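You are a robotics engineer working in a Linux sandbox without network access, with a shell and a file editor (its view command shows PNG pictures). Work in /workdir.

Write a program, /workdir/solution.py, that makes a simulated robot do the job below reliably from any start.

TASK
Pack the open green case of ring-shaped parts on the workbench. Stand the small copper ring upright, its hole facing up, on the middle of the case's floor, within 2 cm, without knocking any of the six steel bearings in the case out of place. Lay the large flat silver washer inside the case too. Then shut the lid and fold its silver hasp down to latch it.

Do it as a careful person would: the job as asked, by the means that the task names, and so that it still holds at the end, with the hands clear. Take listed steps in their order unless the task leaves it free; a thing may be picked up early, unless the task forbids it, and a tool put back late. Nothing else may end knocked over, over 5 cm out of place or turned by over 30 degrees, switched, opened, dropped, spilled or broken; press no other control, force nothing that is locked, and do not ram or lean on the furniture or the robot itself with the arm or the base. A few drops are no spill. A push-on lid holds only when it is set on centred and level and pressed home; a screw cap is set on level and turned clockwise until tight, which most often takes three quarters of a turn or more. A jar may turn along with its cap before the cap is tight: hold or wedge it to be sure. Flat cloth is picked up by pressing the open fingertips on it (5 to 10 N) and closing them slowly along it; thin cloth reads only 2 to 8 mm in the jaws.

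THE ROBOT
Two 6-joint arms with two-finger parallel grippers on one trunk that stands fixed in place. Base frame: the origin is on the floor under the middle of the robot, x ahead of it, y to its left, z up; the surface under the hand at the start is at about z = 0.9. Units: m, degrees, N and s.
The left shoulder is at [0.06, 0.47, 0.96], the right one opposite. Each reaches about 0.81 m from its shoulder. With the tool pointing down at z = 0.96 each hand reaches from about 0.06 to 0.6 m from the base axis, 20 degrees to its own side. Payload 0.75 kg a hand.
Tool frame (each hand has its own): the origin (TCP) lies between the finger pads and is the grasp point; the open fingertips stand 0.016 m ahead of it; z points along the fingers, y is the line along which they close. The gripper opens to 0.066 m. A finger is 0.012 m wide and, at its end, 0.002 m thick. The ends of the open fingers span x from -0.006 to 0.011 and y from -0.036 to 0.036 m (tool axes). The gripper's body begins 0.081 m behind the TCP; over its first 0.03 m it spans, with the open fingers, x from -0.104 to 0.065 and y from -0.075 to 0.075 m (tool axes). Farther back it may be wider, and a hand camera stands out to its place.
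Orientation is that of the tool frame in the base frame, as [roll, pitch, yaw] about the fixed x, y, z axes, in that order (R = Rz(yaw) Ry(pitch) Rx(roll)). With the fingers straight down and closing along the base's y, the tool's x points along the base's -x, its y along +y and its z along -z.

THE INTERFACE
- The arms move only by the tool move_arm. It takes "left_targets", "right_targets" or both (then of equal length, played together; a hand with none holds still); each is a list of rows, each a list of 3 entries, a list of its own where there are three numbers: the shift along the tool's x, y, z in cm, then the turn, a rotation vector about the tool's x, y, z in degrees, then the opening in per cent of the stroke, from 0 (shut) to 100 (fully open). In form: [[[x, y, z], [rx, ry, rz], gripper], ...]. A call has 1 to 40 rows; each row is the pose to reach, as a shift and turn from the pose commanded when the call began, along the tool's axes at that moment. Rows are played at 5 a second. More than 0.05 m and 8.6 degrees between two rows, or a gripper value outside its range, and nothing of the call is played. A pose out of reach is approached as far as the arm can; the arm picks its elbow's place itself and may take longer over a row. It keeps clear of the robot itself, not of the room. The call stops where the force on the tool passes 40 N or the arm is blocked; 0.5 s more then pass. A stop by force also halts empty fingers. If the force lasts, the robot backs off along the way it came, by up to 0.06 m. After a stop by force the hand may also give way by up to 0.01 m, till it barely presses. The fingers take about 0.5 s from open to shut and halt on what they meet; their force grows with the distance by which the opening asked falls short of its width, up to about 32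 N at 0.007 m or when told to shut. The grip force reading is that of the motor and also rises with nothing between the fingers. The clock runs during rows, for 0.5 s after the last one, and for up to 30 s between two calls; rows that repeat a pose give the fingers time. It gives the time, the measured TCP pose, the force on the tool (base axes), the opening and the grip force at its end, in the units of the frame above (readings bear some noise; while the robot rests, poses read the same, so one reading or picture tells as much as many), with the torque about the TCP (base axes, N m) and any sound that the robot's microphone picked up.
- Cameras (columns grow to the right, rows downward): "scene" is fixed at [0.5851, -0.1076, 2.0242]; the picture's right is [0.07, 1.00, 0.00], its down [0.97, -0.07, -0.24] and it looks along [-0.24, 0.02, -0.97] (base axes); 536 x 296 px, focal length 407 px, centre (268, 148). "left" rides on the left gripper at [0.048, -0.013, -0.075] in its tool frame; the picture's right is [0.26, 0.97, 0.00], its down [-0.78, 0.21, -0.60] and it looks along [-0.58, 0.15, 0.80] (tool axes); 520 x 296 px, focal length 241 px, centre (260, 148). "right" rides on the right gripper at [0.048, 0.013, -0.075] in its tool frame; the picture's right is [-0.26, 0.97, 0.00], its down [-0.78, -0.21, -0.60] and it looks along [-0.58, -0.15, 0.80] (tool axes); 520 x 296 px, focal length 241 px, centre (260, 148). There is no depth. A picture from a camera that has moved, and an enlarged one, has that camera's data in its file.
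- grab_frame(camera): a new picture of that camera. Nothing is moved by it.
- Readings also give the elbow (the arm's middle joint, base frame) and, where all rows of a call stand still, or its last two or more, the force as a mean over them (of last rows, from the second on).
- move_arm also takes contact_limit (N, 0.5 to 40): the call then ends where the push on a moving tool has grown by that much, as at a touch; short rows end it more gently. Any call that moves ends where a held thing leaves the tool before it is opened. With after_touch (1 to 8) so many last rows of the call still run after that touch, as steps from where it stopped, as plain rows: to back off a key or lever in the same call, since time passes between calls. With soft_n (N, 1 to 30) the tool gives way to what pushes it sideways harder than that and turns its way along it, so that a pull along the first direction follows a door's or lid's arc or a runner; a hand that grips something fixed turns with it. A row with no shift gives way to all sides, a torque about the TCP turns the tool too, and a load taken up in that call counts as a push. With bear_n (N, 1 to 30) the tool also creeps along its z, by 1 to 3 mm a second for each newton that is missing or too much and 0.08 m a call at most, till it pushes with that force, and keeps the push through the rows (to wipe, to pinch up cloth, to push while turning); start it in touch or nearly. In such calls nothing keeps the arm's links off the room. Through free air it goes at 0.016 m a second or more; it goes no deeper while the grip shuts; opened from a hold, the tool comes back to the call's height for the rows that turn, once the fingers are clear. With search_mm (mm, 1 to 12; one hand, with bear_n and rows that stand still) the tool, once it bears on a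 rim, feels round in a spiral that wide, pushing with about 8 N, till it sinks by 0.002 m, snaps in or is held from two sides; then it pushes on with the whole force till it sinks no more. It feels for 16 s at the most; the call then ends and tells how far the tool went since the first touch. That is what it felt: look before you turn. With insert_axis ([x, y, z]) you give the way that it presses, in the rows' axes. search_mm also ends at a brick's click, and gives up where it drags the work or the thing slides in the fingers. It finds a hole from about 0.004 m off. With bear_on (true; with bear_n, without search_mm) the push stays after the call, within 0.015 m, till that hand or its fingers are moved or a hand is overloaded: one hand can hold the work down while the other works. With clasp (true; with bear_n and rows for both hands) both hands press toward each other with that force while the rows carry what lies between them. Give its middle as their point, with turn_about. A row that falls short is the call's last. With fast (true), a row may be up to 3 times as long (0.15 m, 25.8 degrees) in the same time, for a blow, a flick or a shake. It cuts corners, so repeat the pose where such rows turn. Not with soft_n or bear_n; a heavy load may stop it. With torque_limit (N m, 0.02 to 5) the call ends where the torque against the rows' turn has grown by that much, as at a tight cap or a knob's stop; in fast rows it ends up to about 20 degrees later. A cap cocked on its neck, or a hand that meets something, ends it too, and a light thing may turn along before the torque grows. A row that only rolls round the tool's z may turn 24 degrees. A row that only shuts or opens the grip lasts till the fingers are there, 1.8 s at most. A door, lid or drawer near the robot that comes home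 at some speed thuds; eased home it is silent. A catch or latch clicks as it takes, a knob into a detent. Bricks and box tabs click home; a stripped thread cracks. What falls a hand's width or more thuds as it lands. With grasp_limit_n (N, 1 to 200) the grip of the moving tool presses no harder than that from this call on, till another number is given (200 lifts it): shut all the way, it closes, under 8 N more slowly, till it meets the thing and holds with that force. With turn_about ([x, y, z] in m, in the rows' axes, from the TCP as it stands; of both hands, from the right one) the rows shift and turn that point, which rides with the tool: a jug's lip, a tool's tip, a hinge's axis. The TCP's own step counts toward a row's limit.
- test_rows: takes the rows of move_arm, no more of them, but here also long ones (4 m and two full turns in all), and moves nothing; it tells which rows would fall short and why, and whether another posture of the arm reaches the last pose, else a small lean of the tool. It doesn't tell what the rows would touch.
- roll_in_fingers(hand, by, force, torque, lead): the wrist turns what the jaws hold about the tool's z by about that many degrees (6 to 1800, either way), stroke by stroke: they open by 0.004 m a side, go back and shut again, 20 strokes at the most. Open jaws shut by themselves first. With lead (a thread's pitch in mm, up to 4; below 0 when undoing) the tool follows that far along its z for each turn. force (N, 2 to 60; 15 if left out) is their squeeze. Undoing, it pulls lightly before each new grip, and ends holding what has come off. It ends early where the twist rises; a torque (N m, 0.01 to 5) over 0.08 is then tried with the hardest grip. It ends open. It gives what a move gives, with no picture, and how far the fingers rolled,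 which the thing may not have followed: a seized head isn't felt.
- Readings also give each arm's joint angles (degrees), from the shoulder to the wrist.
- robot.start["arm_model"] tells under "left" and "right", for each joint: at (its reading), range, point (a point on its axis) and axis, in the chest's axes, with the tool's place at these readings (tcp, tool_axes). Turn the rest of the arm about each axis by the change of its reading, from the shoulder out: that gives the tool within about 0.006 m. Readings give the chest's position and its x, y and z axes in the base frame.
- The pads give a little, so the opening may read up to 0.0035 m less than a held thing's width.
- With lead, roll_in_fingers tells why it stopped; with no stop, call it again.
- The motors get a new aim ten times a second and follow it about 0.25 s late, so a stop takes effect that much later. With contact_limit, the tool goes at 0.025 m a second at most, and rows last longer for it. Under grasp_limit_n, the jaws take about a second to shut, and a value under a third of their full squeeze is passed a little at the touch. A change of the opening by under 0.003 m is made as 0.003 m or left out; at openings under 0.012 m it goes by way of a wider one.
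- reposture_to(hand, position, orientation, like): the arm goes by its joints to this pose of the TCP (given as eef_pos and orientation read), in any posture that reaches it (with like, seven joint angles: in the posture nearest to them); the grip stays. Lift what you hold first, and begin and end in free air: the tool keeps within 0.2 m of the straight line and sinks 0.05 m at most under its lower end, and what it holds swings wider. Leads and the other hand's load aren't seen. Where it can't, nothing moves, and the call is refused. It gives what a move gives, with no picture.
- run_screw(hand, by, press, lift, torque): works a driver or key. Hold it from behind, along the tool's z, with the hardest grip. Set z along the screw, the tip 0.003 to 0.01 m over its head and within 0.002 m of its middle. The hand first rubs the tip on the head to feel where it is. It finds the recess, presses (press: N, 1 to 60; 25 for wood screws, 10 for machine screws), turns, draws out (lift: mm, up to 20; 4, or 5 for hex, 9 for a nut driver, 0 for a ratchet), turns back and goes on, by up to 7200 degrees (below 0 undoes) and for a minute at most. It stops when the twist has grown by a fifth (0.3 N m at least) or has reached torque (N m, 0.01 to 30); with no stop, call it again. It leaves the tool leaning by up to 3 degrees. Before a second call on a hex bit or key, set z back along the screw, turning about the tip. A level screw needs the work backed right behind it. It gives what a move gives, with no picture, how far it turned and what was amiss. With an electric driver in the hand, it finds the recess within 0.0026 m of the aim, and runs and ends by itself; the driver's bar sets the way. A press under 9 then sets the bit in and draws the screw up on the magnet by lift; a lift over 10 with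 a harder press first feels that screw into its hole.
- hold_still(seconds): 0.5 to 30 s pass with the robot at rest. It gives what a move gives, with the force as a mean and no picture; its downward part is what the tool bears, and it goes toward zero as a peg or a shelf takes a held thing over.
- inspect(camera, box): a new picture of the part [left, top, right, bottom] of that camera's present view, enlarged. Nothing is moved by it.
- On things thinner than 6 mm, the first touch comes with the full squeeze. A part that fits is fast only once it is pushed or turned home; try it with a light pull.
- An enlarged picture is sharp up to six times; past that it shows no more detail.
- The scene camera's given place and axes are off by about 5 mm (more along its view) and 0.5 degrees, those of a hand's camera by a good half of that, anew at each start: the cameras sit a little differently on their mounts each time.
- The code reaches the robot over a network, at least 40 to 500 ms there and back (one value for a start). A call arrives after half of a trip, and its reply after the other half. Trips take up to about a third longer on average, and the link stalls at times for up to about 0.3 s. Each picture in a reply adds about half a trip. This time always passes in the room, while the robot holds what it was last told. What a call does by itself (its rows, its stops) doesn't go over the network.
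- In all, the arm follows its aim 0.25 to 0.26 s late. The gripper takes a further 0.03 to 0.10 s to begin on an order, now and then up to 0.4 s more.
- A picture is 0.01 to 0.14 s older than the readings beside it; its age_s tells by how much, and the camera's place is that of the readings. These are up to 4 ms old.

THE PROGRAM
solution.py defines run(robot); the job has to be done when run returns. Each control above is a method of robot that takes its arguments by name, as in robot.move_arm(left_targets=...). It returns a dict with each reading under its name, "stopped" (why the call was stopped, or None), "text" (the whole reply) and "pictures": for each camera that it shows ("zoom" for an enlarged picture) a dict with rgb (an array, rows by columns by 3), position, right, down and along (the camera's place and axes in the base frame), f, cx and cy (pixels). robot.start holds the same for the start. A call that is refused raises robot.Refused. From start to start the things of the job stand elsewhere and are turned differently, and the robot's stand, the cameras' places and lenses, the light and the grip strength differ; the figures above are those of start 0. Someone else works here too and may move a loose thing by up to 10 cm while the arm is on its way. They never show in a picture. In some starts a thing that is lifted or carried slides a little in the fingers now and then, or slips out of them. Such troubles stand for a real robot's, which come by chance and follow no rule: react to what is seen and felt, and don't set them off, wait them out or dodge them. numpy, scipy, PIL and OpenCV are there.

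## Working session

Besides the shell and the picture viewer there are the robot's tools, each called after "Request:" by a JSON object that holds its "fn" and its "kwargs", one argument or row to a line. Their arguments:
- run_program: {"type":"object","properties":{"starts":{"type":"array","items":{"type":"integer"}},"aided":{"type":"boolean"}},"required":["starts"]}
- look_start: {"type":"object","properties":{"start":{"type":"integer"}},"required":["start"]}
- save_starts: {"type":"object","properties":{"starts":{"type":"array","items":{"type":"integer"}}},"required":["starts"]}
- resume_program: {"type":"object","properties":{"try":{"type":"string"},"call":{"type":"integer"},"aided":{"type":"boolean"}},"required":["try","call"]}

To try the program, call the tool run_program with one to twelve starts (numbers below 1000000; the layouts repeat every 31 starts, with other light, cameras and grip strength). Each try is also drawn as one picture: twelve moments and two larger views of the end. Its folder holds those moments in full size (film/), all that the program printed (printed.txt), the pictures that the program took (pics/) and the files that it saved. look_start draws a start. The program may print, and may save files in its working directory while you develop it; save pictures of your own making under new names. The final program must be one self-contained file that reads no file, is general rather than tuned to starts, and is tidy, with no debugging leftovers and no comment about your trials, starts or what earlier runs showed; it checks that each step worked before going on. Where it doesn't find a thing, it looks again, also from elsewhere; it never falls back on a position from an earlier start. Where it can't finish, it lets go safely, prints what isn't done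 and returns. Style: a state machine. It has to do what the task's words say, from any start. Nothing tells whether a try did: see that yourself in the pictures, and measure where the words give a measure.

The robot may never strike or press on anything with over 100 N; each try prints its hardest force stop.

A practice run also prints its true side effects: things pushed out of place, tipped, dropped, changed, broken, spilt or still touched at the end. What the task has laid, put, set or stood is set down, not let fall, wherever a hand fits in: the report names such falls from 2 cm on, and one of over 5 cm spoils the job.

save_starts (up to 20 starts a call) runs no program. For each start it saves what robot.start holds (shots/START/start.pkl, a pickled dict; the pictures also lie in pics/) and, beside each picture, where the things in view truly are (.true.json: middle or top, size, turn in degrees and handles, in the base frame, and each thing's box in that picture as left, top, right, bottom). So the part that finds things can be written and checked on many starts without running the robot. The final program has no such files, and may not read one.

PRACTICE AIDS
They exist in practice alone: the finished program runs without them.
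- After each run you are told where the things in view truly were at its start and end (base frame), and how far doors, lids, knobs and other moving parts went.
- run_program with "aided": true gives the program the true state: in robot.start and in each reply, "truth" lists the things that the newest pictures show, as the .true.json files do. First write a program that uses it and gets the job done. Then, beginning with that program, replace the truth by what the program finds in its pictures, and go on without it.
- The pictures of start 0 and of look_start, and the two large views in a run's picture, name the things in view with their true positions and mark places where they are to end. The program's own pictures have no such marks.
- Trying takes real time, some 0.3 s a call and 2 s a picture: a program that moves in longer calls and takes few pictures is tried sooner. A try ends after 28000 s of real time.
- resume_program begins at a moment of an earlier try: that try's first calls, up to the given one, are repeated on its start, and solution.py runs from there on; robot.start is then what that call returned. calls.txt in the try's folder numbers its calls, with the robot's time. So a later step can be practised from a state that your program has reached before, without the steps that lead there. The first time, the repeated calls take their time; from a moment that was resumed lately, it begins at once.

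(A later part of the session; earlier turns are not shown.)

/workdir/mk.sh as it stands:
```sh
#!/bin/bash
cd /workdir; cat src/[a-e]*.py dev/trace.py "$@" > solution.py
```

Request:
{"fn": "run_program", "kwargs": {
  "starts": [1001,2002,3003,4004,5005,6006,7007,8008,9009,10010,11011,12012]
}}

```text
start 1001: the program ran to its end; ended at 404 s after 231 calls; force stops 0; side effects: none; picture: runs/035_start1001/film.png
truly, at the start (base frame, m): copper ferrule middle [0.343, -0.239, 0.908], turned 24.0 degrees; bearing case top [0.45, 0.05, 0.905], turned -90.0 degrees; ball bearing middle [0.485, 0.05, 0.908], turned -95.0 degrees; fender washer middle [0.32, 0.357, 0.901], turned 2.0 degrees; bearing case lid middle [0.57, 0.049, 1.027], turned to 110.0 degrees (shut 0.0, open 110.0); bearing case hasp middle [0.606, 0.05, 1.125], turned to 80.0 degrees (shut 0.0, open 80.0); brass knob middle [0.4, -0.28, 0.913], turned 0.0 degrees; moisture meter switch middle [0.577, 0.421, 0.93], slid to -0.0 (shut 0.0, open 0.012); moisture meter middle [0.569, 0.468, 0.913], turned 100.0 degrees; cordless driver chuck middle [0.63, 0.276, 1.094], turned to -0.0 degrees (shut 0.0, open 360.0); walnut serving board middle [0.63, -0.56, 0.91], turned 90.0 degrees; south top bench drawer middle [0.479, -0.435, 0.77], slid to -0.0 (shut 0.0, open 0.38); bar clamp middle [0.6, 0.759, 0.912], turned 0.0 degrees; north top bench drawer middle [0.479, 0.545, 0.77], slid to 0.0 (shut 0.0, open 0.38); ball bearing middle [0.41, 0.13, 0.908], turned -93.0 degrees; shelf beam middle [0.62, -0.27, 0.93], turned 90.0 degrees
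truly, at the end (base frame, m): bearing case lid middle [0.484, 0.035, 0.954], turned to -0.0 degrees (shut 0.0, open 110.0); bearing case hasp middle [0.4, 0.062, 0.94], turned to -0.0 degrees (shut 0.0, open 80.0); brass knob middle [0.4, -0.28, 0.913], turned 0.0 degrees; moisture meter switch middle [0.577, 0.421, 0.93], slid to -0.0 (shut 0.0, open 0.012); moisture meter middle [0.569, 0.468, 0.913], turned 100.0 degrees
truly, parts that move: bearing case lid turns from 0 (shut) to 110 (open) degrees: 110 at the start, -0 to 110 on the way, -0 at the end; bearing case hasp turns from 0 (shut) to 80 (open) degrees: 80 at the start, -0 to 80 on the way, -0 at the end; moisture meter switch slides from 0 (shut) to 12 (open) mm: -0 at the start, -0 to -0 on the way, -0 at the end; cordless driver chuck turns from 0 (shut) to 360 (open) degrees: -0 at the start, -0 to -0 on the way, -0 at the end; south top bench drawer slides from 0 (shut) to 380 (open) mm: -0 at the start, -0 to -0 on the way, -0 at the end; north top bench drawer slides from 0 (shut) to 380 (open) mm: 0 at the start, 0 to 0 on the way, 0 at the end; centre top bench drawer slides from 0 (shut) to 380 (open) mm: 0 at the start, 0 to 0 on the way, 0 at the end; old nail slides from 0 (shut) to 25 (open) mm: 16 at the start, 16 to 16 on the way, 16 at the end
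Not done (it did not work in several tries): latch the hasp

start 2002: the program ran to its end; ended at 227 s after 123 calls; force stops 0; side effects: none; picture: runs/035_start2002/film.png
truly, at the start (base frame, m): bearing case top [0.45, 0.1, 0.905], turned -90.0 degrees; ball bearing middle [0.41, 0.1, 0.908], turned -87.0 degrees; ball bearing middle [0.485, 0.1, 0.908], turned -95.0 degrees; fender washer middle [0.539, 0.393, 0.901], turned 54.0 degrees; bearing case lid middle [0.57, 0.099, 1.027], turned to 110.0 degrees (shut 0.0, open 110.0); bearing case hasp middle [0.606, 0.1, 1.125], turned to 80.0 degrees (shut 0.0, open 80.0); moisture meter switch middle [0.577, 0.471, 0.93], slid to -0.0 (shut 0.0, open 0.012); brass knob middle [0.4, -0.23, 0.913], turned 0.0 degrees; cordless driver chuck middle [0.63, 0.326, 1.094], turned to -0.0 degrees (shut 0.0, open 360.0); moisture meter middle [0.569, 0.518, 0.913], turned 100.0 degrees; ball bearing middle [0.41, 0.18, 0.908], turned -93.0 degrees; walnut serving board middle [0.63, -0.51, 0.91], turned 90.0 degrees; ball bearing middle [0.485, 0.18, 0.908], turned -95.0 degrees; cordless driver direction switch middle [0.691, 0.319, 1.07], slid to 0.0 (shut 0.0, open 0.008); north top bench drawer middle [0.479, 0.595, 0.77], slid to 0.0 (shut 0.0, open 0.38)
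truly, at the end (base frame, m): bearing case lid middle [0.45, 0.101, 0.954], turned to -0.0 degrees (shut 0.0, open 110.0); bearing case hasp middle [0.361, 0.102, 0.94], turned to -0.0 degrees (shut 0.0, open 80.0); brass knob middle [0.4, -0.23, 0.913], turned 0.0 degrees; moisture meter switch middle [0.577, 0.471, 0.93], slid to -0.0 (shut 0.0, open 0.012); moisture meter middle [0.569, 0.518, 0.913], turned 100.0 degrees; cordless driver chuck middle [0.63, 0.326, 1.094], turned to -0.0 degrees (shut 0.0, open 360.0)
truly, parts that move: bearing case lid turns from 0 (shut) to 110 (open) degrees: 110 at the start, -0 to 110 on the way, -0 at the end; bearing case hasp turns from 0 (shut) to 80 (open) degrees: 80 at the start, -0 to 80 on the way, -0 at the end; moisture meter switch slides from 0 (shut) to 12 (open) mm: -0 at the start, -0 to -0 on the way, -0 at the end; cordless driver chuck turns from 0 (shut) to 360 (open) degrees: -0 at the start, -0 to -0 on the way, -0 at the end; cordless driver direction switch slides from 0 (shut) to 8 (open) mm: 0 at the start, 0 to 0 on the way, 0 at the end; north top bench drawer slides from 0 (shut) to 380 (open) mm: 0 at the start, 0 to 0 on the way, 0 at the end; started nail slides from 0 (shut) to 25 (open) mm: 0 at the start, 0 to 0 on the way, 0 at the end; south top bench drawer slides from 0 (shut) to 380 (open) mm: -0 at the start, -0 to -0 on the way, -0 at the end
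Done: the ring and the washer are in the case, the lid is shut and the hasp is latched.

start 3003: the program ran to its end; ended at 167 s after 109 calls; force stops 0; side effects: none; picture: runs/035_start3003/film.png
truly, at the start (base frame, m): bearing case top [0.45, 0.05, 0.905], turned -90.0 degrees; ball bearing middle [0.41, 0.05, 0.908], turned -87.0 degrees; ball bearing middle [0.485, 0.05, 0.908], turned -95.0 degrees; fender washer middle [0.444, 0.294, 0.901], turned 24.0 degrees; bearing case lid middle [0.57, 0.049, 1.027], turned to 110.0 degrees (shut 0.0, open 110.0); bearing case hasp middle [0.606, 0.05, 1.125], turned to 80.0 degrees (shut 0.0, open 80.0); brass knob middle [0.4, -0.28, 0.913], turned 0.0 degrees; moisture meter switch middle [0.577, 0.421, 0.93], slid to -0.0 (shut 0.0, open 0.012); moisture meter middle [0.569, 0.468, 0.913], turned 100.0 degrees; cordless driver chuck middle [0.63, 0.276, 1.094], turned to -0.0 degrees (shut 0.0, open 360.0); started nail middle [0.62, -0.35, 0.975], slid to 0.0 (shut 0.0, open 0.025); walnut serving board middle [0.63, -0.56, 0.91], turned 90.0 degrees; south top bench drawer middle [0.479, -0.435, 0.77], slid to -0.0 (shut 0.0, open 0.38); bar clamp middle [0.6, 0.759, 0.912], turned 0.0 degrees; north top bench drawer middle [0.479, 0.545, 0.77], slid to 0.0 (shut 0.0, open 0.38); ball bearing middle [0.41, 0.13, 0.908], turned -93.0 degrees
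truly, at the end (base frame, m): bearing case lid middle [0.448, 0.05, 0.954], turned to -0.0 degrees (shut 0.0, open 110.0); bearing case hasp middle [0.359, 0.052, 0.94], turned to -0.0 degrees (shut 0.0, open 80.0); brass knob middle [0.4, -0.28, 0.913], turned 0.0 degrees; moisture meter middle [0.569, 0.468, 0.913], turned 100.0 degrees; moisture meter switch middle [0.577, 0.421, 0.93], slid to -0.0 (shut 0.0, open 0.012)
truly, parts that move: bearing case lid turns from 0 (shut) to 110 (open) degrees: 110 at the start, -0 to 110 on the way, -0 at the end; bearing case hasp turns from 0 (shut) to 80 (open) degrees: 80 at the start, -0 to 80 on the way, -0 at the end; moisture meter switch slides from 0 (shut) to 12 (open) mm: -0 at the start, -0 to -0 on the way, -0 at the end; cordless driver chuck turns from 0 (shut) to 360 (open) degrees: -0 at the start, -0 to -0 on the way, -0 at the end; started nail slides from 0 (shut) to 25 (open) mm: 0 at the start, 0 to 0 on the way, 0 at the end; south top bench drawer slides from 0 (shut) to 380 (open) mm: -0 at the start, -0 to -0 on the way, -0 at the end; north top bench drawer slides from 0 (shut) to 380 (open) mm: 0 at the start, 0 to 0 on the way, 0 at the end; centre top bench drawer slides from 0 (shut) to 380 (open) mm: 0 at the start, 0 to 0 on the way, 0 at the end
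Done: the ring and the washer are in the case, the lid is shut and the hasp is latched.

start 4004: the program ran to its end; ended at 189 s after 126 calls; force stops 0; side effects: none; picture: runs/035_start4004/film.png
truly, at the start (base frame, m): copper ferrule middle [0.545, -0.212, 0.908], turned -100.0 degrees; bearing case top [0.45, 0.05, 0.905], turned -90.0 degrees; ball bearing middle [0.41, 0.05, 0.908], turned -87.0 degrees; ball bearing middle [0.485, 0.05, 0.908], turned -95.0 degrees; fender washer middle [0.31, 0.265, 0.901], turned -68.0 degrees; bearing case lid middle [0.57, 0.049, 1.027], turned to 110.0 degrees (shut 0.0, open 110.0); bearing case hasp middle [0.606, 0.05, 1.125], turned to 80.0 degrees (shut 0.0, open 80.0); brass knob middle [0.4, -0.28, 0.913], turned 0.0 degrees; moisture meter switch middle [0.577, 0.421, 0.93], slid to -0.0 (shut 0.0, open 0.012); moisture meter middle [0.569, 0.468, 0.913], turned 100.0 degrees; cordless driver chuck middle [0.63, 0.276, 1.094], turned to -0.0 degrees (shut 0.0, open 360.0); started nail middle [0.62, -0.35, 0.975], slid to 0.0 (shut 0.0, open 0.025); walnut serving board middle [0.63, -0.56, 0.91], turned 90.0 degrees; south top bench drawer middle [0.479, -0.435, 0.77], slid to -0.0 (shut 0.0, open 0.38); bar clamp middle [0.6, 0.759, 0.912], turned 0.0 degrees; north top bench drawer middle [0.479, 0.545, 0.77], slid to 0.0 (shut 0.0, open 0.38)
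truly, at the end (base frame, m): bearing case lid middle [0.452, 0.052, 0.954], turned to -0.0 degrees (shut 0.0, open 110.0); bearing case hasp middle [0.363, 0.052, 0.94], turned to 0.1 degrees (shut 0.0, open 80.0); brass knob middle [0.4, -0.28, 0.913], turned 0.0 degrees; moisture meter switch middle [0.577, 0.421, 0.93], slid to -0.0 (shut 0.0, open 0.012); moisture meter middle [0.569, 0.468, 0.913], turned 100.0 degrees
truly, parts that move: bearing case lid turns from 0 (shut) to 110 (open) degrees: 110 at the start, -0 to 110 on the way, -0 at the end; bearing case hasp turns from 0 (shut) to 80 (open) degrees: 80 at the start, -0 to 80 on the way, 0.1 at the end; moisture meter switch slides from 0 (shut) to 12 (open) mm: -0 at the start, -0 to -0 on the way, -0 at the end; cordless driver chuck turns from 0 (shut) to 360 (open) degrees: -0 at the start, -0 to -0 on the way, -0 at the end; started nail slides from 0 (shut) to 25 (open) mm: 0 at the start, 0 to 0 on the way, 0 at the end; south top bench drawer slides from 0 (shut) to 380 (open) mm: -0 at the start, -0 to -0 on the way, -0 at the end; north top bench drawer slides from 0 (shut) to 380 (open) mm: 0 at the start, 0 to 0 on the way, 0 at the end; centre top bench drawer slides from 0 (shut) to 380 (open) mm: 0 at the start, 0 to 0 on the way, 0 at the end
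Done: the ring and the washer are in the case, the lid is shut and the hasp is latched.

start 5005: the program ran to its end; ended at 295 s after 169 calls; force stops 0; side effects: none; picture: runs/035_start5005/film.png
truly, at the start (base frame, m): copper ferrule middle [0.314, -0.258, 0.908], turned 85.0 degrees; bearing case top [0.45, 0.05, 0.905], turned -90.0 degrees; ball bearing middle [0.41, 0.05, 0.908], turned -87.0 degrees; ball bearing middle [0.485, 0.05, 0.908], turned -95.0 degrees; fender washer middle [0.349, 0.347, 0.901], turned 177.0 degrees; bearing case lid middle [0.57, 0.049, 1.027], turned to 110.0 degrees (shut 0.0, open 110.0); bearing case hasp middle [0.606, 0.05, 1.125], turned to 80.0 degrees (shut 0.0, open 80.0); brass knob middle [0.4, -0.28, 0.913], turned 0.0 degrees; moisture meter switch middle [0.577, 0.421, 0.93], slid to -0.0 (shut 0.0, open 0.012); moisture meter middle [0.569, 0.468, 0.913], turned 100.0 degrees; started nail middle [0.62, -0.35, 0.975], slid to 0.0 (shut 0.0, open 0.025); cordless driver chuck middle [0.63, 0.276, 1.094], turned to -0.0 degrees (shut 0.0, open 360.0); walnut serving board middle [0.63, -0.56, 0.91], turned 90.0 degrees; bar clamp middle [0.6, 0.759, 0.912], turned 0.0 degrees; ball bearing middle [0.41, 0.13, 0.908], turned -93.0 degrees; shelf beam middle [0.62, -0.27, 0.93], turned 90.0 degrees
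truly, at the end (base frame, m): bearing case lid middle [0.449, 0.051, 0.954], turned to -0.0 degrees (shut 0.0, open 110.0); bearing case hasp middle [0.361, 0.051, 0.94], turned to 0.0 degrees (shut 0.0, open 80.0); brass knob middle [0.4, -0.28, 0.913], turned 0.0 degrees; moisture meter switch middle [0.577, 0.421, 0.93], slid to -0.0 (shut 0.0, open 0.012); moisture meter middle [0.569, 0.468, 0.913], turned 100.0 degrees
truly, parts that move: bearing case lid turns from 0 (shut) to 110 (open) degrees: 110 at the start, -0 to 110 on the way, -0 at the end; bearing case hasp turns from 0 (shut) to 80 (open) degrees: 80 at the start, -0 to 80 on the way, 0 at the end; moisture meter switch slides from 0 (shut) to 12 (open) mm: -0 at the start, -0 to -0 on the way, -0 at the end; started nail slides from 0 (shut) to 25 (open) mm: 0 at the start, 0 to 0 on the way, 0 at the end; cordless driver chuck turns from 0 (shut) to 360 (open) degrees: -0 at the start, -0 to -0 on the way, -0 at the end; cordless driver trigger slides from 0 (shut) to 8 (open) mm: -0 at the start, -0 to -0 on the way, -0 at the end; cordless driver direction switch slides from 0 (shut) to 8 (open) mm: 0 at the start, 0 to 0 on the way, 0 at the end; old nail slides from 0 (shut) to 25 (open) mm: 16 at the start, 16 to 16 on the way, 16 at the end
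Done: the ring and the washer are in the case, the lid is shut and the hasp is latched.

start 6006: the program ran to its end; ended at 230 s after 161 calls; force stops 0; side effects: none; picture: runs/035_start6006/film.png
truly, at the start (base frame, m): bearing case top [0.45, 0.1, 0.905], turned -90.0 degrees; ball bearing middle [0.41, 0.1, 0.908], turned -87.0 degrees; ball bearing middle [0.485, 0.1, 0.908], turned -95.0 degrees; fender washer middle [0.314, 0.378, 0.901], turned 103.0 degrees; bearing case lid middle [0.57, 0.099, 1.027], turned to 110.0 degrees (shut 0.0, open 110.0); bearing case hasp middle [0.606, 0.1, 1.125], turned to 80.0 degrees (shut 0.0, open 80.0); brass knob middle [0.4, -0.23, 0.913], turned 0.0 degrees; moisture meter switch middle [0.577, 0.471, 0.93], slid to -0.0 (shut 0.0, open 0.012); cordless driver chuck middle [0.63, 0.326, 1.094], turned to -0.0 degrees (shut 0.0, open 360.0); moisture meter middle [0.569, 0.518, 0.913], turned 100.0 degrees; ball bearing middle [0.41, 0.18, 0.908], turned -93.0 degrees; walnut serving board middle [0.63, -0.51, 0.91], turned 90.0 degrees; ball bearing middle [0.485, 0.18, 0.908], turned -95.0 degrees; cordless driver trigger middle [0.684, 0.316, 1.051], slid to -0.0 (shut 0.0, open 0.008); north top bench drawer middle [0.479, 0.595, 0.77], slid to 0.0 (shut 0.0, open 0.38)
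truly, at the end (base frame, m): bearing case lid middle [0.452, 0.103, 0.954], turned to -0.0 degrees (shut 0.0, open 110.0); bearing case hasp middle [0.364, 0.103, 0.94], turned to -0.0 degrees (shut 0.0, open 80.0); brass knob middle [0.4, -0.23, 0.913], turned 0.0 degrees; moisture meter middle [0.569, 0.518, 0.913], turned 100.0 degrees
truly, parts that move: bearing case lid turns from 0 (shut) to 110 (open) degrees: 110 at the start, -0 to 110 on the way, -0 at the end; bearing case hasp turns from 0 (shut) to 80 (open) degrees: 80 at the start, -0 to 80 on the way, -0 at the end; moisture meter switch slides from 0 (shut) to 12 (open) mm: -0 at the start, -0 to -0 on the way, -0 at the end; cordless driver chuck turns from 0 (shut) to 360 (open) degrees: -0 at the start, -0 to -0 on the way, -0 at the end; cordless driver trigger slides from 0 (shut) to 8 (open) mm: -0 at the start, -0 to -0 on the way, -0 at the end; north top bench drawer slides from 0 (shut) to 380 (open) mm: 0 at the start, 0 to 0 on the way, 0 at the end; centre top bench drawer slides from 0 (shut) to 380 (open) mm: 0 at the start, 0 to 0 on the way, 0 at the end; started nail slides from 0 (shut) to 25 (open) mm: 0 at the start, 0 to 0 on the way, 0 at the end
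Done: the ring and the washer are in the case, the lid is shut and the hasp is latched.

start 7007: the program ran to its end; ended at 244 s after 154 calls; force stops 0; side effects: none; picture: runs/035_start7007/film.png
truly, at the start (base frame, m): bearing case top [0.45, -0.05, 0.905], turned -90.0 degrees; ball bearing middle [0.41, -0.05, 0.908], turned -87.0 degrees; ball bearing middle [0.485, -0.05, 0.908], turned -95.0 degrees; fender washer middle [0.538, 0.236, 0.901], turned -120.0 degrees; bearing case lid middle [0.57, -0.051, 1.027], turned to 110.0 degrees (shut 0.0, open 110.0); bearing case hasp middle [0.606, -0.05, 1.125], turned to 80.0 degrees (shut 0.0, open 80.0); brass knob middle [0.4, -0.38, 0.913], turned 0.0 degrees; started nail middle [0.62, -0.45, 0.975], slid to 0.0 (shut 0.0, open 0.025); bar clamp middle [0.6, 0.659, 0.912], turned 0.0 degrees; moisture meter middle [0.569, 0.368, 0.913], turned 100.0 degrees; moisture meter switch middle [0.577, 0.321, 0.93], slid to -0.0 (shut 0.0, open 0.012); bar clamp jaw middle [0.555, 0.656, 0.912], slid to -0.0 (shut 0.0, open 0.16); shelf beam middle [0.62, -0.37, 0.93], turned 90.0 degrees; bar clamp pad middle [0.547, 0.69, 0.912], slid to 0.0 (shut 0.0, open 0.024); north top bench drawer middle [0.479, 0.445, 0.77], slid to 0.0 (shut 0.0, open 0.38); ball bearing middle [0.41, -0.13, 0.908], turned -95.0 degrees
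truly, at the end (base frame, m): bearing case lid middle [0.451, -0.049, 0.954], turned to -0.0 degrees (shut 0.0, open 110.0); bearing case hasp middle [0.363, -0.049, 0.94], turned to -0.0 degrees (shut 0.0, open 80.0); brass knob middle [0.4, -0.38, 0.913], turned 0.0 degrees
truly, parts that move: bearing case lid turns from 0 (shut) to 110 (open) degrees: 110 at the start, -0 to 110 on the way, -0 at the end; bearing case hasp turns from 0 (shut) to 80 (open) degrees: 80 at the start, -0 to 80 on the way, -0 at the end; started nail slides from 0 (shut) to 25 (open) mm: 0 at the start, 0 to 0 on the way, 0 at the end; moisture meter switch slides from 0 (shut) to 12 (open) mm: -0 at the start, -0 to -0 on the way, -0 at the end; bar clamp jaw slides from 0 (shut) to 160 (open) mm: -0 at the start, -0 to -0 on the way, -0 at the end; bar clamp pad slides from 0 (shut) to 24 (open) mm: 0 at the start, 0 to 0 on the way, 0 at the end; north top bench drawer slides from 0 (shut) to 380 (open) mm: 0 at the start, 0 to 0 on the way, 0 at the end; cordless driver chuck turns from 0 (shut) to 360 (open) degrees: -0 at the start, -0 to -0 on the way, -0 at the end
Done: the ring and the washer are in the case, the lid is shut and the hasp is latched.

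start 8008: the program ran to its end; ended at 206 s after 121 calls; force stops 0; side effects: none; picture: runs/035_start8008/film.png
truly, at the start (base frame, m): copper ferrule middle [0.401, -0.229, 0.908], turned -95.0 degrees; bearing case top [0.45, 0.05, 0.905], turned -90.0 degrees; ball bearing middle [0.41, 0.05, 0.908], turned -87.0 degrees; ball bearing middle [0.485, 0.05, 0.908], turned -95.0 degrees; fender washer middle [0.333, 0.269, 0.901], turned 172.0 degrees; bearing case lid middle [0.57, 0.049, 1.027], turned to 110.0 degrees (shut 0.0, open 110.0); bearing case hasp middle [0.606, 0.05, 1.125], turned to 80.0 degrees (shut 0.0, open 80.0); brass knob middle [0.4, -0.28, 0.913], turned 0.0 degrees; moisture meter switch middle [0.577, 0.421, 0.93], slid to -0.0 (shut 0.0, open 0.012); moisture meter middle [0.569, 0.468, 0.913], turned 100.0 degrees; started nail middle [0.62, -0.35, 0.975], slid to 0.0 (shut 0.0, open 0.025); cordless driver chuck middle [0.63, 0.276, 1.094], turned to -0.0 degrees (shut 0.0, open 360.0); walnut serving board middle [0.63, -0.56, 0.91], turned 90.0 degrees; bar clamp middle [0.6, 0.759, 0.912], turned 0.0 degrees; north top bench drawer middle [0.479, 0.545, 0.77], slid to 0.0 (shut 0.0, open 0.38); ball bearing middle [0.41, 0.13, 0.908], turned -93.0 degrees
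truly, at the end (base frame, m): bearing case lid middle [0.449, 0.049, 0.954], turned to -0.0 degrees (shut 0.0, open 110.0); bearing case hasp middle [0.361, 0.051, 0.94], turned to -0.0 degrees (shut 0.0, open 80.0); brass knob middle [0.4, -0.28, 0.913], turned 0.0 degrees; moisture meter middle [0.569, 0.468, 0.913], turned 100.0 degrees
truly, parts that move: bearing case lid turns from 0 (shut) to 110 (open) degrees: 110 at the start, -0 to 110 on the way, -0 at the end; bearing case hasp turns from 0 (shut) to 80 (open) degrees: 80 at the start, -0 to 80 on the way, -0 at the end; moisture meter switch slides from 0 (shut) to 12 (open) mm: -0 at the start, -0 to -0 on the way, -0 at the end; started nail slides from 0 (shut) to 25 (open) mm: 0 at the start, 0 to 0 on the way, 0 at the end; cordless driver chuck turns from 0 (shut) to 360 (open) degrees: -0 at the start, -0 to -0 on the way, -0 at the end; north top bench drawer slides from 0 (shut) to 380 (open) mm: 0 at the start, 0 to 0 on the way, 0 at the end; centre top bench drawer slides from 0 (shut) to 380 (open) mm: 0 at the start, 0 to 0 on the way, 0 at the end; old nail slides from 0 (shut) to 25 (open) mm: 16 at the start, 16 to 16 on the way, 16 at the end
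Done: the ring and the washer are in the case, the lid is shut and the hasp is latched.

start 9009: the program ran to its end; ended at 242 s after 140 calls; force stops 0; side effects: none; picture: runs/035_start9009/film.png
truly, at the start (base frame, m): copper ferrule middle [0.36, -0.217, 0.908], turned -121.0 degrees; bearing case top [0.45, 0.1, 0.905], turned -90.0 degrees; ball bearing middle [0.41, 0.1, 0.908], turned -87.0 degrees; ball bearing middle [0.485, 0.1, 0.908], turned -95.0 degrees; fender washer middle [0.507, 0.389, 0.901], turned 83.0 degrees; bearing case lid middle [0.57, 0.099, 1.027], turned to 110.0 degrees (shut 0.0, open 110.0); bearing case hasp middle [0.606, 0.1, 1.125], turned to 80.0 degrees (shut 0.0, open 80.0); brass knob middle [0.4, -0.23, 0.913], turned 0.0 degrees; moisture meter switch middle [0.577, 0.471, 0.93], slid to -0.0 (shut 0.0, open 0.012); cordless driver chuck middle [0.63, 0.326, 1.094], turned to -0.0 degrees (shut 0.0, open 360.0); moisture meter middle [0.569, 0.518, 0.913], turned 100.0 degrees; ball bearing middle [0.41, 0.18, 0.908], turned -93.0 degrees; walnut serving board middle [0.63, -0.51, 0.91], turned 90.0 degrees; ball bearing middle [0.485, 0.18, 0.908], turned -95.0 degrees; cordless driver trigger middle [0.684, 0.316, 1.051], slid to -0.0 (shut 0.0, open 0.008)
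truly, at the end (base frame, m): bearing case lid middle [0.449, 0.104, 0.954], turned to -0.0 degrees (shut 0.0, open 110.0); bearing case hasp middle [0.361, 0.105, 0.94], turned to -0.0 degrees (shut 0.0, open 80.0); brass knob middle [0.4, -0.23, 0.913], turned 0.0 degrees; moisture meter switch middle [0.577, 0.471, 0.93], slid to -0.0 (shut 0.0, open 0.012); moisture meter middle [0.569, 0.518, 0.913], turned 100.0 degrees
truly, parts that move: bearing case lid turns from 0 (shut) to 110 (open) degrees: 110 at the start, -0 to 110 on the way, -0 at the end; bearing case hasp turns from 0 (shut) to 80 (open) degrees: 80 at the start, -0 to 80 on the way, -0 at the end; moisture meter switch slides from 0 (shut) to 12 (open) mm: -0 at the start, -0 to -0 on the way, -0 at the end; cordless driver chuck turns from 0 (shut) to 360 (open) degrees: -0 at the start, -0 to -0 on the way, -0 at the end; cordless driver trigger slides from 0 (shut) to 8 (open) mm: -0 at the start, -0 to -0 on the way, -0 at the end; started nail slides from 0 (shut) to 25 (open) mm: 0 at the start, 0 to 0 on the way, 0 at the end; centre top bench drawer slides from 0 (shut) to 380 (open) mm: 0 at the start, 0 to 0 on the way, 0 at the end; battery pack release lever turns from 0 (shut) to 45 (open) degrees: -0 at the start, -0 to -0 on the way, -0 at the end
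Done: the ring and the washer are in the case, the lid is shut and the hasp is latched.

start 10010: the program ran to its end; ended at 515 s after 309 calls; force stops 0; side effects: none; picture: runs/035_start10010/film.png
truly, at the start (base frame, m): copper ferrule middle [0.418, -0.232, 0.908], turned 139.0 degrees; bearing case top [0.45, 0.05, 0.905], turned -90.0 degrees; ball bearing middle [0.41, 0.05, 0.908], turned -87.0 degrees; ball bearing middle [0.485, 0.05, 0.908], turned -95.0 degrees; fender washer middle [0.38, 0.401, 0.901], turned -170.0 degrees; bearing case lid middle [0.57, 0.049, 1.027], turned to 110.0 degrees (shut 0.0, open 110.0); bearing case hasp middle [0.606, 0.05, 1.125], turned to 80.0 degrees (shut 0.0, open 80.0); brass knob middle [0.4, -0.28, 0.913], turned 0.0 degrees; moisture meter switch middle [0.577, 0.421, 0.93], slid to -0.0 (shut 0.0, open 0.012); moisture meter middle [0.569, 0.468, 0.913], turned 100.0 degrees; started nail middle [0.62, -0.35, 0.975], slid to 0.0 (shut 0.0, open 0.025); cordless driver chuck middle [0.63, 0.276, 1.094], turned to -0.0 degrees (shut 0.0, open 360.0); walnut serving board middle [0.63, -0.56, 0.91], turned 90.0 degrees; bar clamp middle [0.6, 0.759, 0.912], turned 0.0 degrees; ball bearing middle [0.41, 0.13, 0.908], turned -93.0 degrees; shelf beam middle [0.62, -0.27, 0.93], turned 90.0 degrees
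truly, at the end (base frame, m): bearing case lid middle [0.449, 0.05, 0.954], turned to -0.0 degrees (shut 0.0, open 110.0); bearing case hasp middle [0.361, 0.05, 0.94], turned to 0.0 degrees (shut 0.0, open 80.0); brass knob middle [0.4, -0.28, 0.913], turned 0.0 degrees; moisture meter switch middle [0.577, 0.421, 0.93], slid to -0.0 (shut 0.0, open 0.012); moisture meter middle [0.569, 0.468, 0.913], turned 100.0 degrees
truly, parts that move: bearing case lid turns from 0 (shut) to 110 (open) degrees: 110 at the start, -0 to 110 on the way, -0 at the end; bearing case hasp turns from 0 (shut) to 80 (open) degrees: 80 at the start, -0 to 80 on the way, 0 at the end; moisture meter switch slides from 0 (shut) to 12 (open) mm: -0 at the start, -0 to -0 on the way, -0 at the end; started nail slides from 0 (shut) to 25 (open) mm: 0 at the start, 0 to 0 on the way, 0 at the end; cordless driver chuck turns from 0 (shut) to 360 (open) degrees: -0 at the start, -0 to -0 on the way, -0 at the end; old nail slides from 0 (shut) to 25 (open) mm: 16 at the start, 16 to 16 on the way, 16 at the end; first hinge screw slides from 0 (shut) to 16 (open) mm: 0 at the start, 0 to 0 on the way, 0 at the end
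Done: the ring and the washer are in the case, the lid is shut and the hasp is latched.

start 11011: the program ran to its end; ended at 170 s after 106 calls; force stops 0; side effects: none; picture: runs/035_start11011/film.png
truly, at the start (base frame, m): copper ferrule middle [0.347, -0.271, 0.908], turned 159.0 degrees; bearing case top [0.45, -0.05, 0.905], turned -90.0 degrees; ball bearing middle [0.41, -0.05, 0.908], turned -87.0 degrees; ball bearing middle [0.485, -0.05, 0.908], turned -95.0 degrees; fender washer middle [0.487, 0.198, 0.901], turned 56.0 degrees; bearing case lid middle [0.57, -0.051, 1.027], turned to 110.0 degrees (shut 0.0, open 110.0); bearing case hasp middle [0.606, -0.05, 1.125], turned to 80.0 degrees (shut 0.0, open 80.0); brass knob middle [0.4, -0.38, 0.913], turned 0.0 degrees; started nail middle [0.62, -0.45, 0.975], slid to 0.0 (shut 0.0, open 0.025); bar clamp middle [0.6, 0.659, 0.912], turned 0.0 degrees; moisture meter middle [0.569, 0.368, 0.913], turned 100.0 degrees; moisture meter switch middle [0.577, 0.321, 0.93], slid to -0.0 (shut 0.0, open 0.012); bar clamp jaw middle [0.555, 0.656, 0.912], slid to -0.0 (shut 0.0, open 0.16); shelf beam middle [0.62, -0.37, 0.93], turned 90.0 degrees; bar clamp pad middle [0.547, 0.69, 0.912], slid to 0.0 (shut 0.0, open 0.024); ball bearing middle [0.41, -0.13, 0.908], turned -95.0 degrees
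truly, at the end (base frame, m): bearing case lid middle [0.451, -0.05, 0.954], turned to -0.0 degrees (shut 0.0, open 110.0); bearing case hasp middle [0.362, -0.05, 0.94], turned to -0.0 degrees (shut 0.0, open 80.0); brass knob middle [0.4, -0.38, 0.913], turned 0.0 degrees; bar clamp middle [0.6, 0.659, 0.912], turned 0.0 degrees; moisture meter middle [0.569, 0.368, 0.913], turned 100.0 degrees
truly, parts that move: bearing case lid turns from 0 (shut) to 110 (open) degrees: 110 at the start, -0 to 110 on the way, -0 at the end; bearing case hasp turns from 0 (shut) to 80 (open) degrees: 80 at the start, -0 to 80 on the way, -0 at the end; started nail slides from 0 (shut) to 25 (open) mm: 0 at the start, 0 to 0 on the way, 0 at the end; moisture meter switch slides from 0 (shut) to 12 (open) mm: -0 at the start, -0 to -0 on the way, -0 at the end; bar clamp jaw slides from 0 (shut) to 160 (open) mm: -0 at the start, -0 to -0 on the way, -0 at the end; bar clamp pad slides from 0 (shut) to 24 (open) mm: 0 at the start, 0 to 0 on the way, 0 at the end; cordless driver chuck turns from 0 (shut) to 360 (open) degrees: -0 at the start, -0 to -0 on the way, -0 at the end; centre top bench drawer slides from 0 (shut) to 380 (open) mm: 0 at the start, 0 to 0 on the way, 0 at the end
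Done: the ring and the washer are in the case, the lid is shut and the hasp is latched.

start 12012: the program ran to its end; ended at 163 s after 102 calls; force stops 0; side effects: none; picture: runs/035_start12012/film.png
truly, at the start (base frame, m): copper ferrule middle [0.381, -0.213, 0.908], turned 68.0 degrees; bearing case top [0.45, 0.05, 0.905], turned -90.0 degrees; ball bearing middle [0.41, 0.05, 0.908], turned -87.0 degrees; ball bearing middle [0.485, 0.05, 0.908], turned -95.0 degrees; fender washer middle [0.463, 0.364, 0.901], turned -13.0 degrees; bearing case lid middle [0.57, 0.049, 1.027], turned to 110.0 degrees (shut 0.0, open 110.0); bearing case hasp middle [0.606, 0.05, 1.125], turned to 80.0 degrees (shut 0.0, open 80.0); brass knob middle [0.4, -0.28, 0.913], turned 0.0 degrees; moisture meter switch middle [0.577, 0.421, 0.93], slid to -0.0 (shut 0.0, open 0.012); moisture meter middle [0.569, 0.468, 0.913], turned 100.0 degrees; started nail middle [0.62, -0.35, 0.975], slid to 0.0 (shut 0.0, open 0.025); cordless driver chuck middle [0.63, 0.276, 1.094], turned to -0.0 degrees (shut 0.0, open 360.0); walnut serving board middle [0.63, -0.56, 0.91], turned 90.0 degrees; bar clamp middle [0.6, 0.759, 0.912], turned 0.0 degrees; north top bench drawer middle [0.479, 0.545, 0.77], slid to 0.0 (shut 0.0, open 0.38); ball bearing middle [0.41, 0.13, 0.908], turned -93.0 degrees
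truly, at the end (base frame, m): bearing case lid middle [0.451, 0.051, 0.954], turned to -0.0 degrees (shut 0.0, open 110.0); bearing case hasp middle [0.362, 0.052, 0.94], turned to -0.0 degrees (shut 0.0, open 80.0); brass knob middle [0.4, -0.28, 0.913], turned 0.0 degrees; moisture meter middle [0.569, 0.468, 0.913], turned 100.0 degrees
truly, parts that move: bearing case lid turns from 0 (shut) to 110 (open) degrees: 110 at the start, -0 to 110 on the way, -0 at the end; bearing case hasp turns from 0 (shut) to 80 (open) degrees: 80 at the start, -0 to 80 on the way, -0 at the end; moisture meter switch slides from 0 (shut) to 12 (open) mm: -0 at the start, -0 to -0 on the way, -0 at the end; started nail slides from 0 (shut) to 25 (open) mm: 0 at the start, 0 to 0 on the way, 0 at the end; cordless driver chuck turns from 0 (shut) to 360 (open) degrees: -0 at the start, -0 to -0 on the way, -0 at the end; north top bench drawer slides from 0 (shut) to 380 (open) mm: 0 at the start, 0 to 0 on the way, 0 at the end; cordless driver direction switch slides from 0 (shut) to 8 (open) mm: 0 at the start, 0 to 0 on the way, 0 at the end; centre top bench drawer slides from 0 (shut) to 380 (open) mm: 0 at the start, 0 to 0 on the way, 0 at the end
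Done: the ring and the washer are in the case, the lid is shut and the hasp is latched.
```

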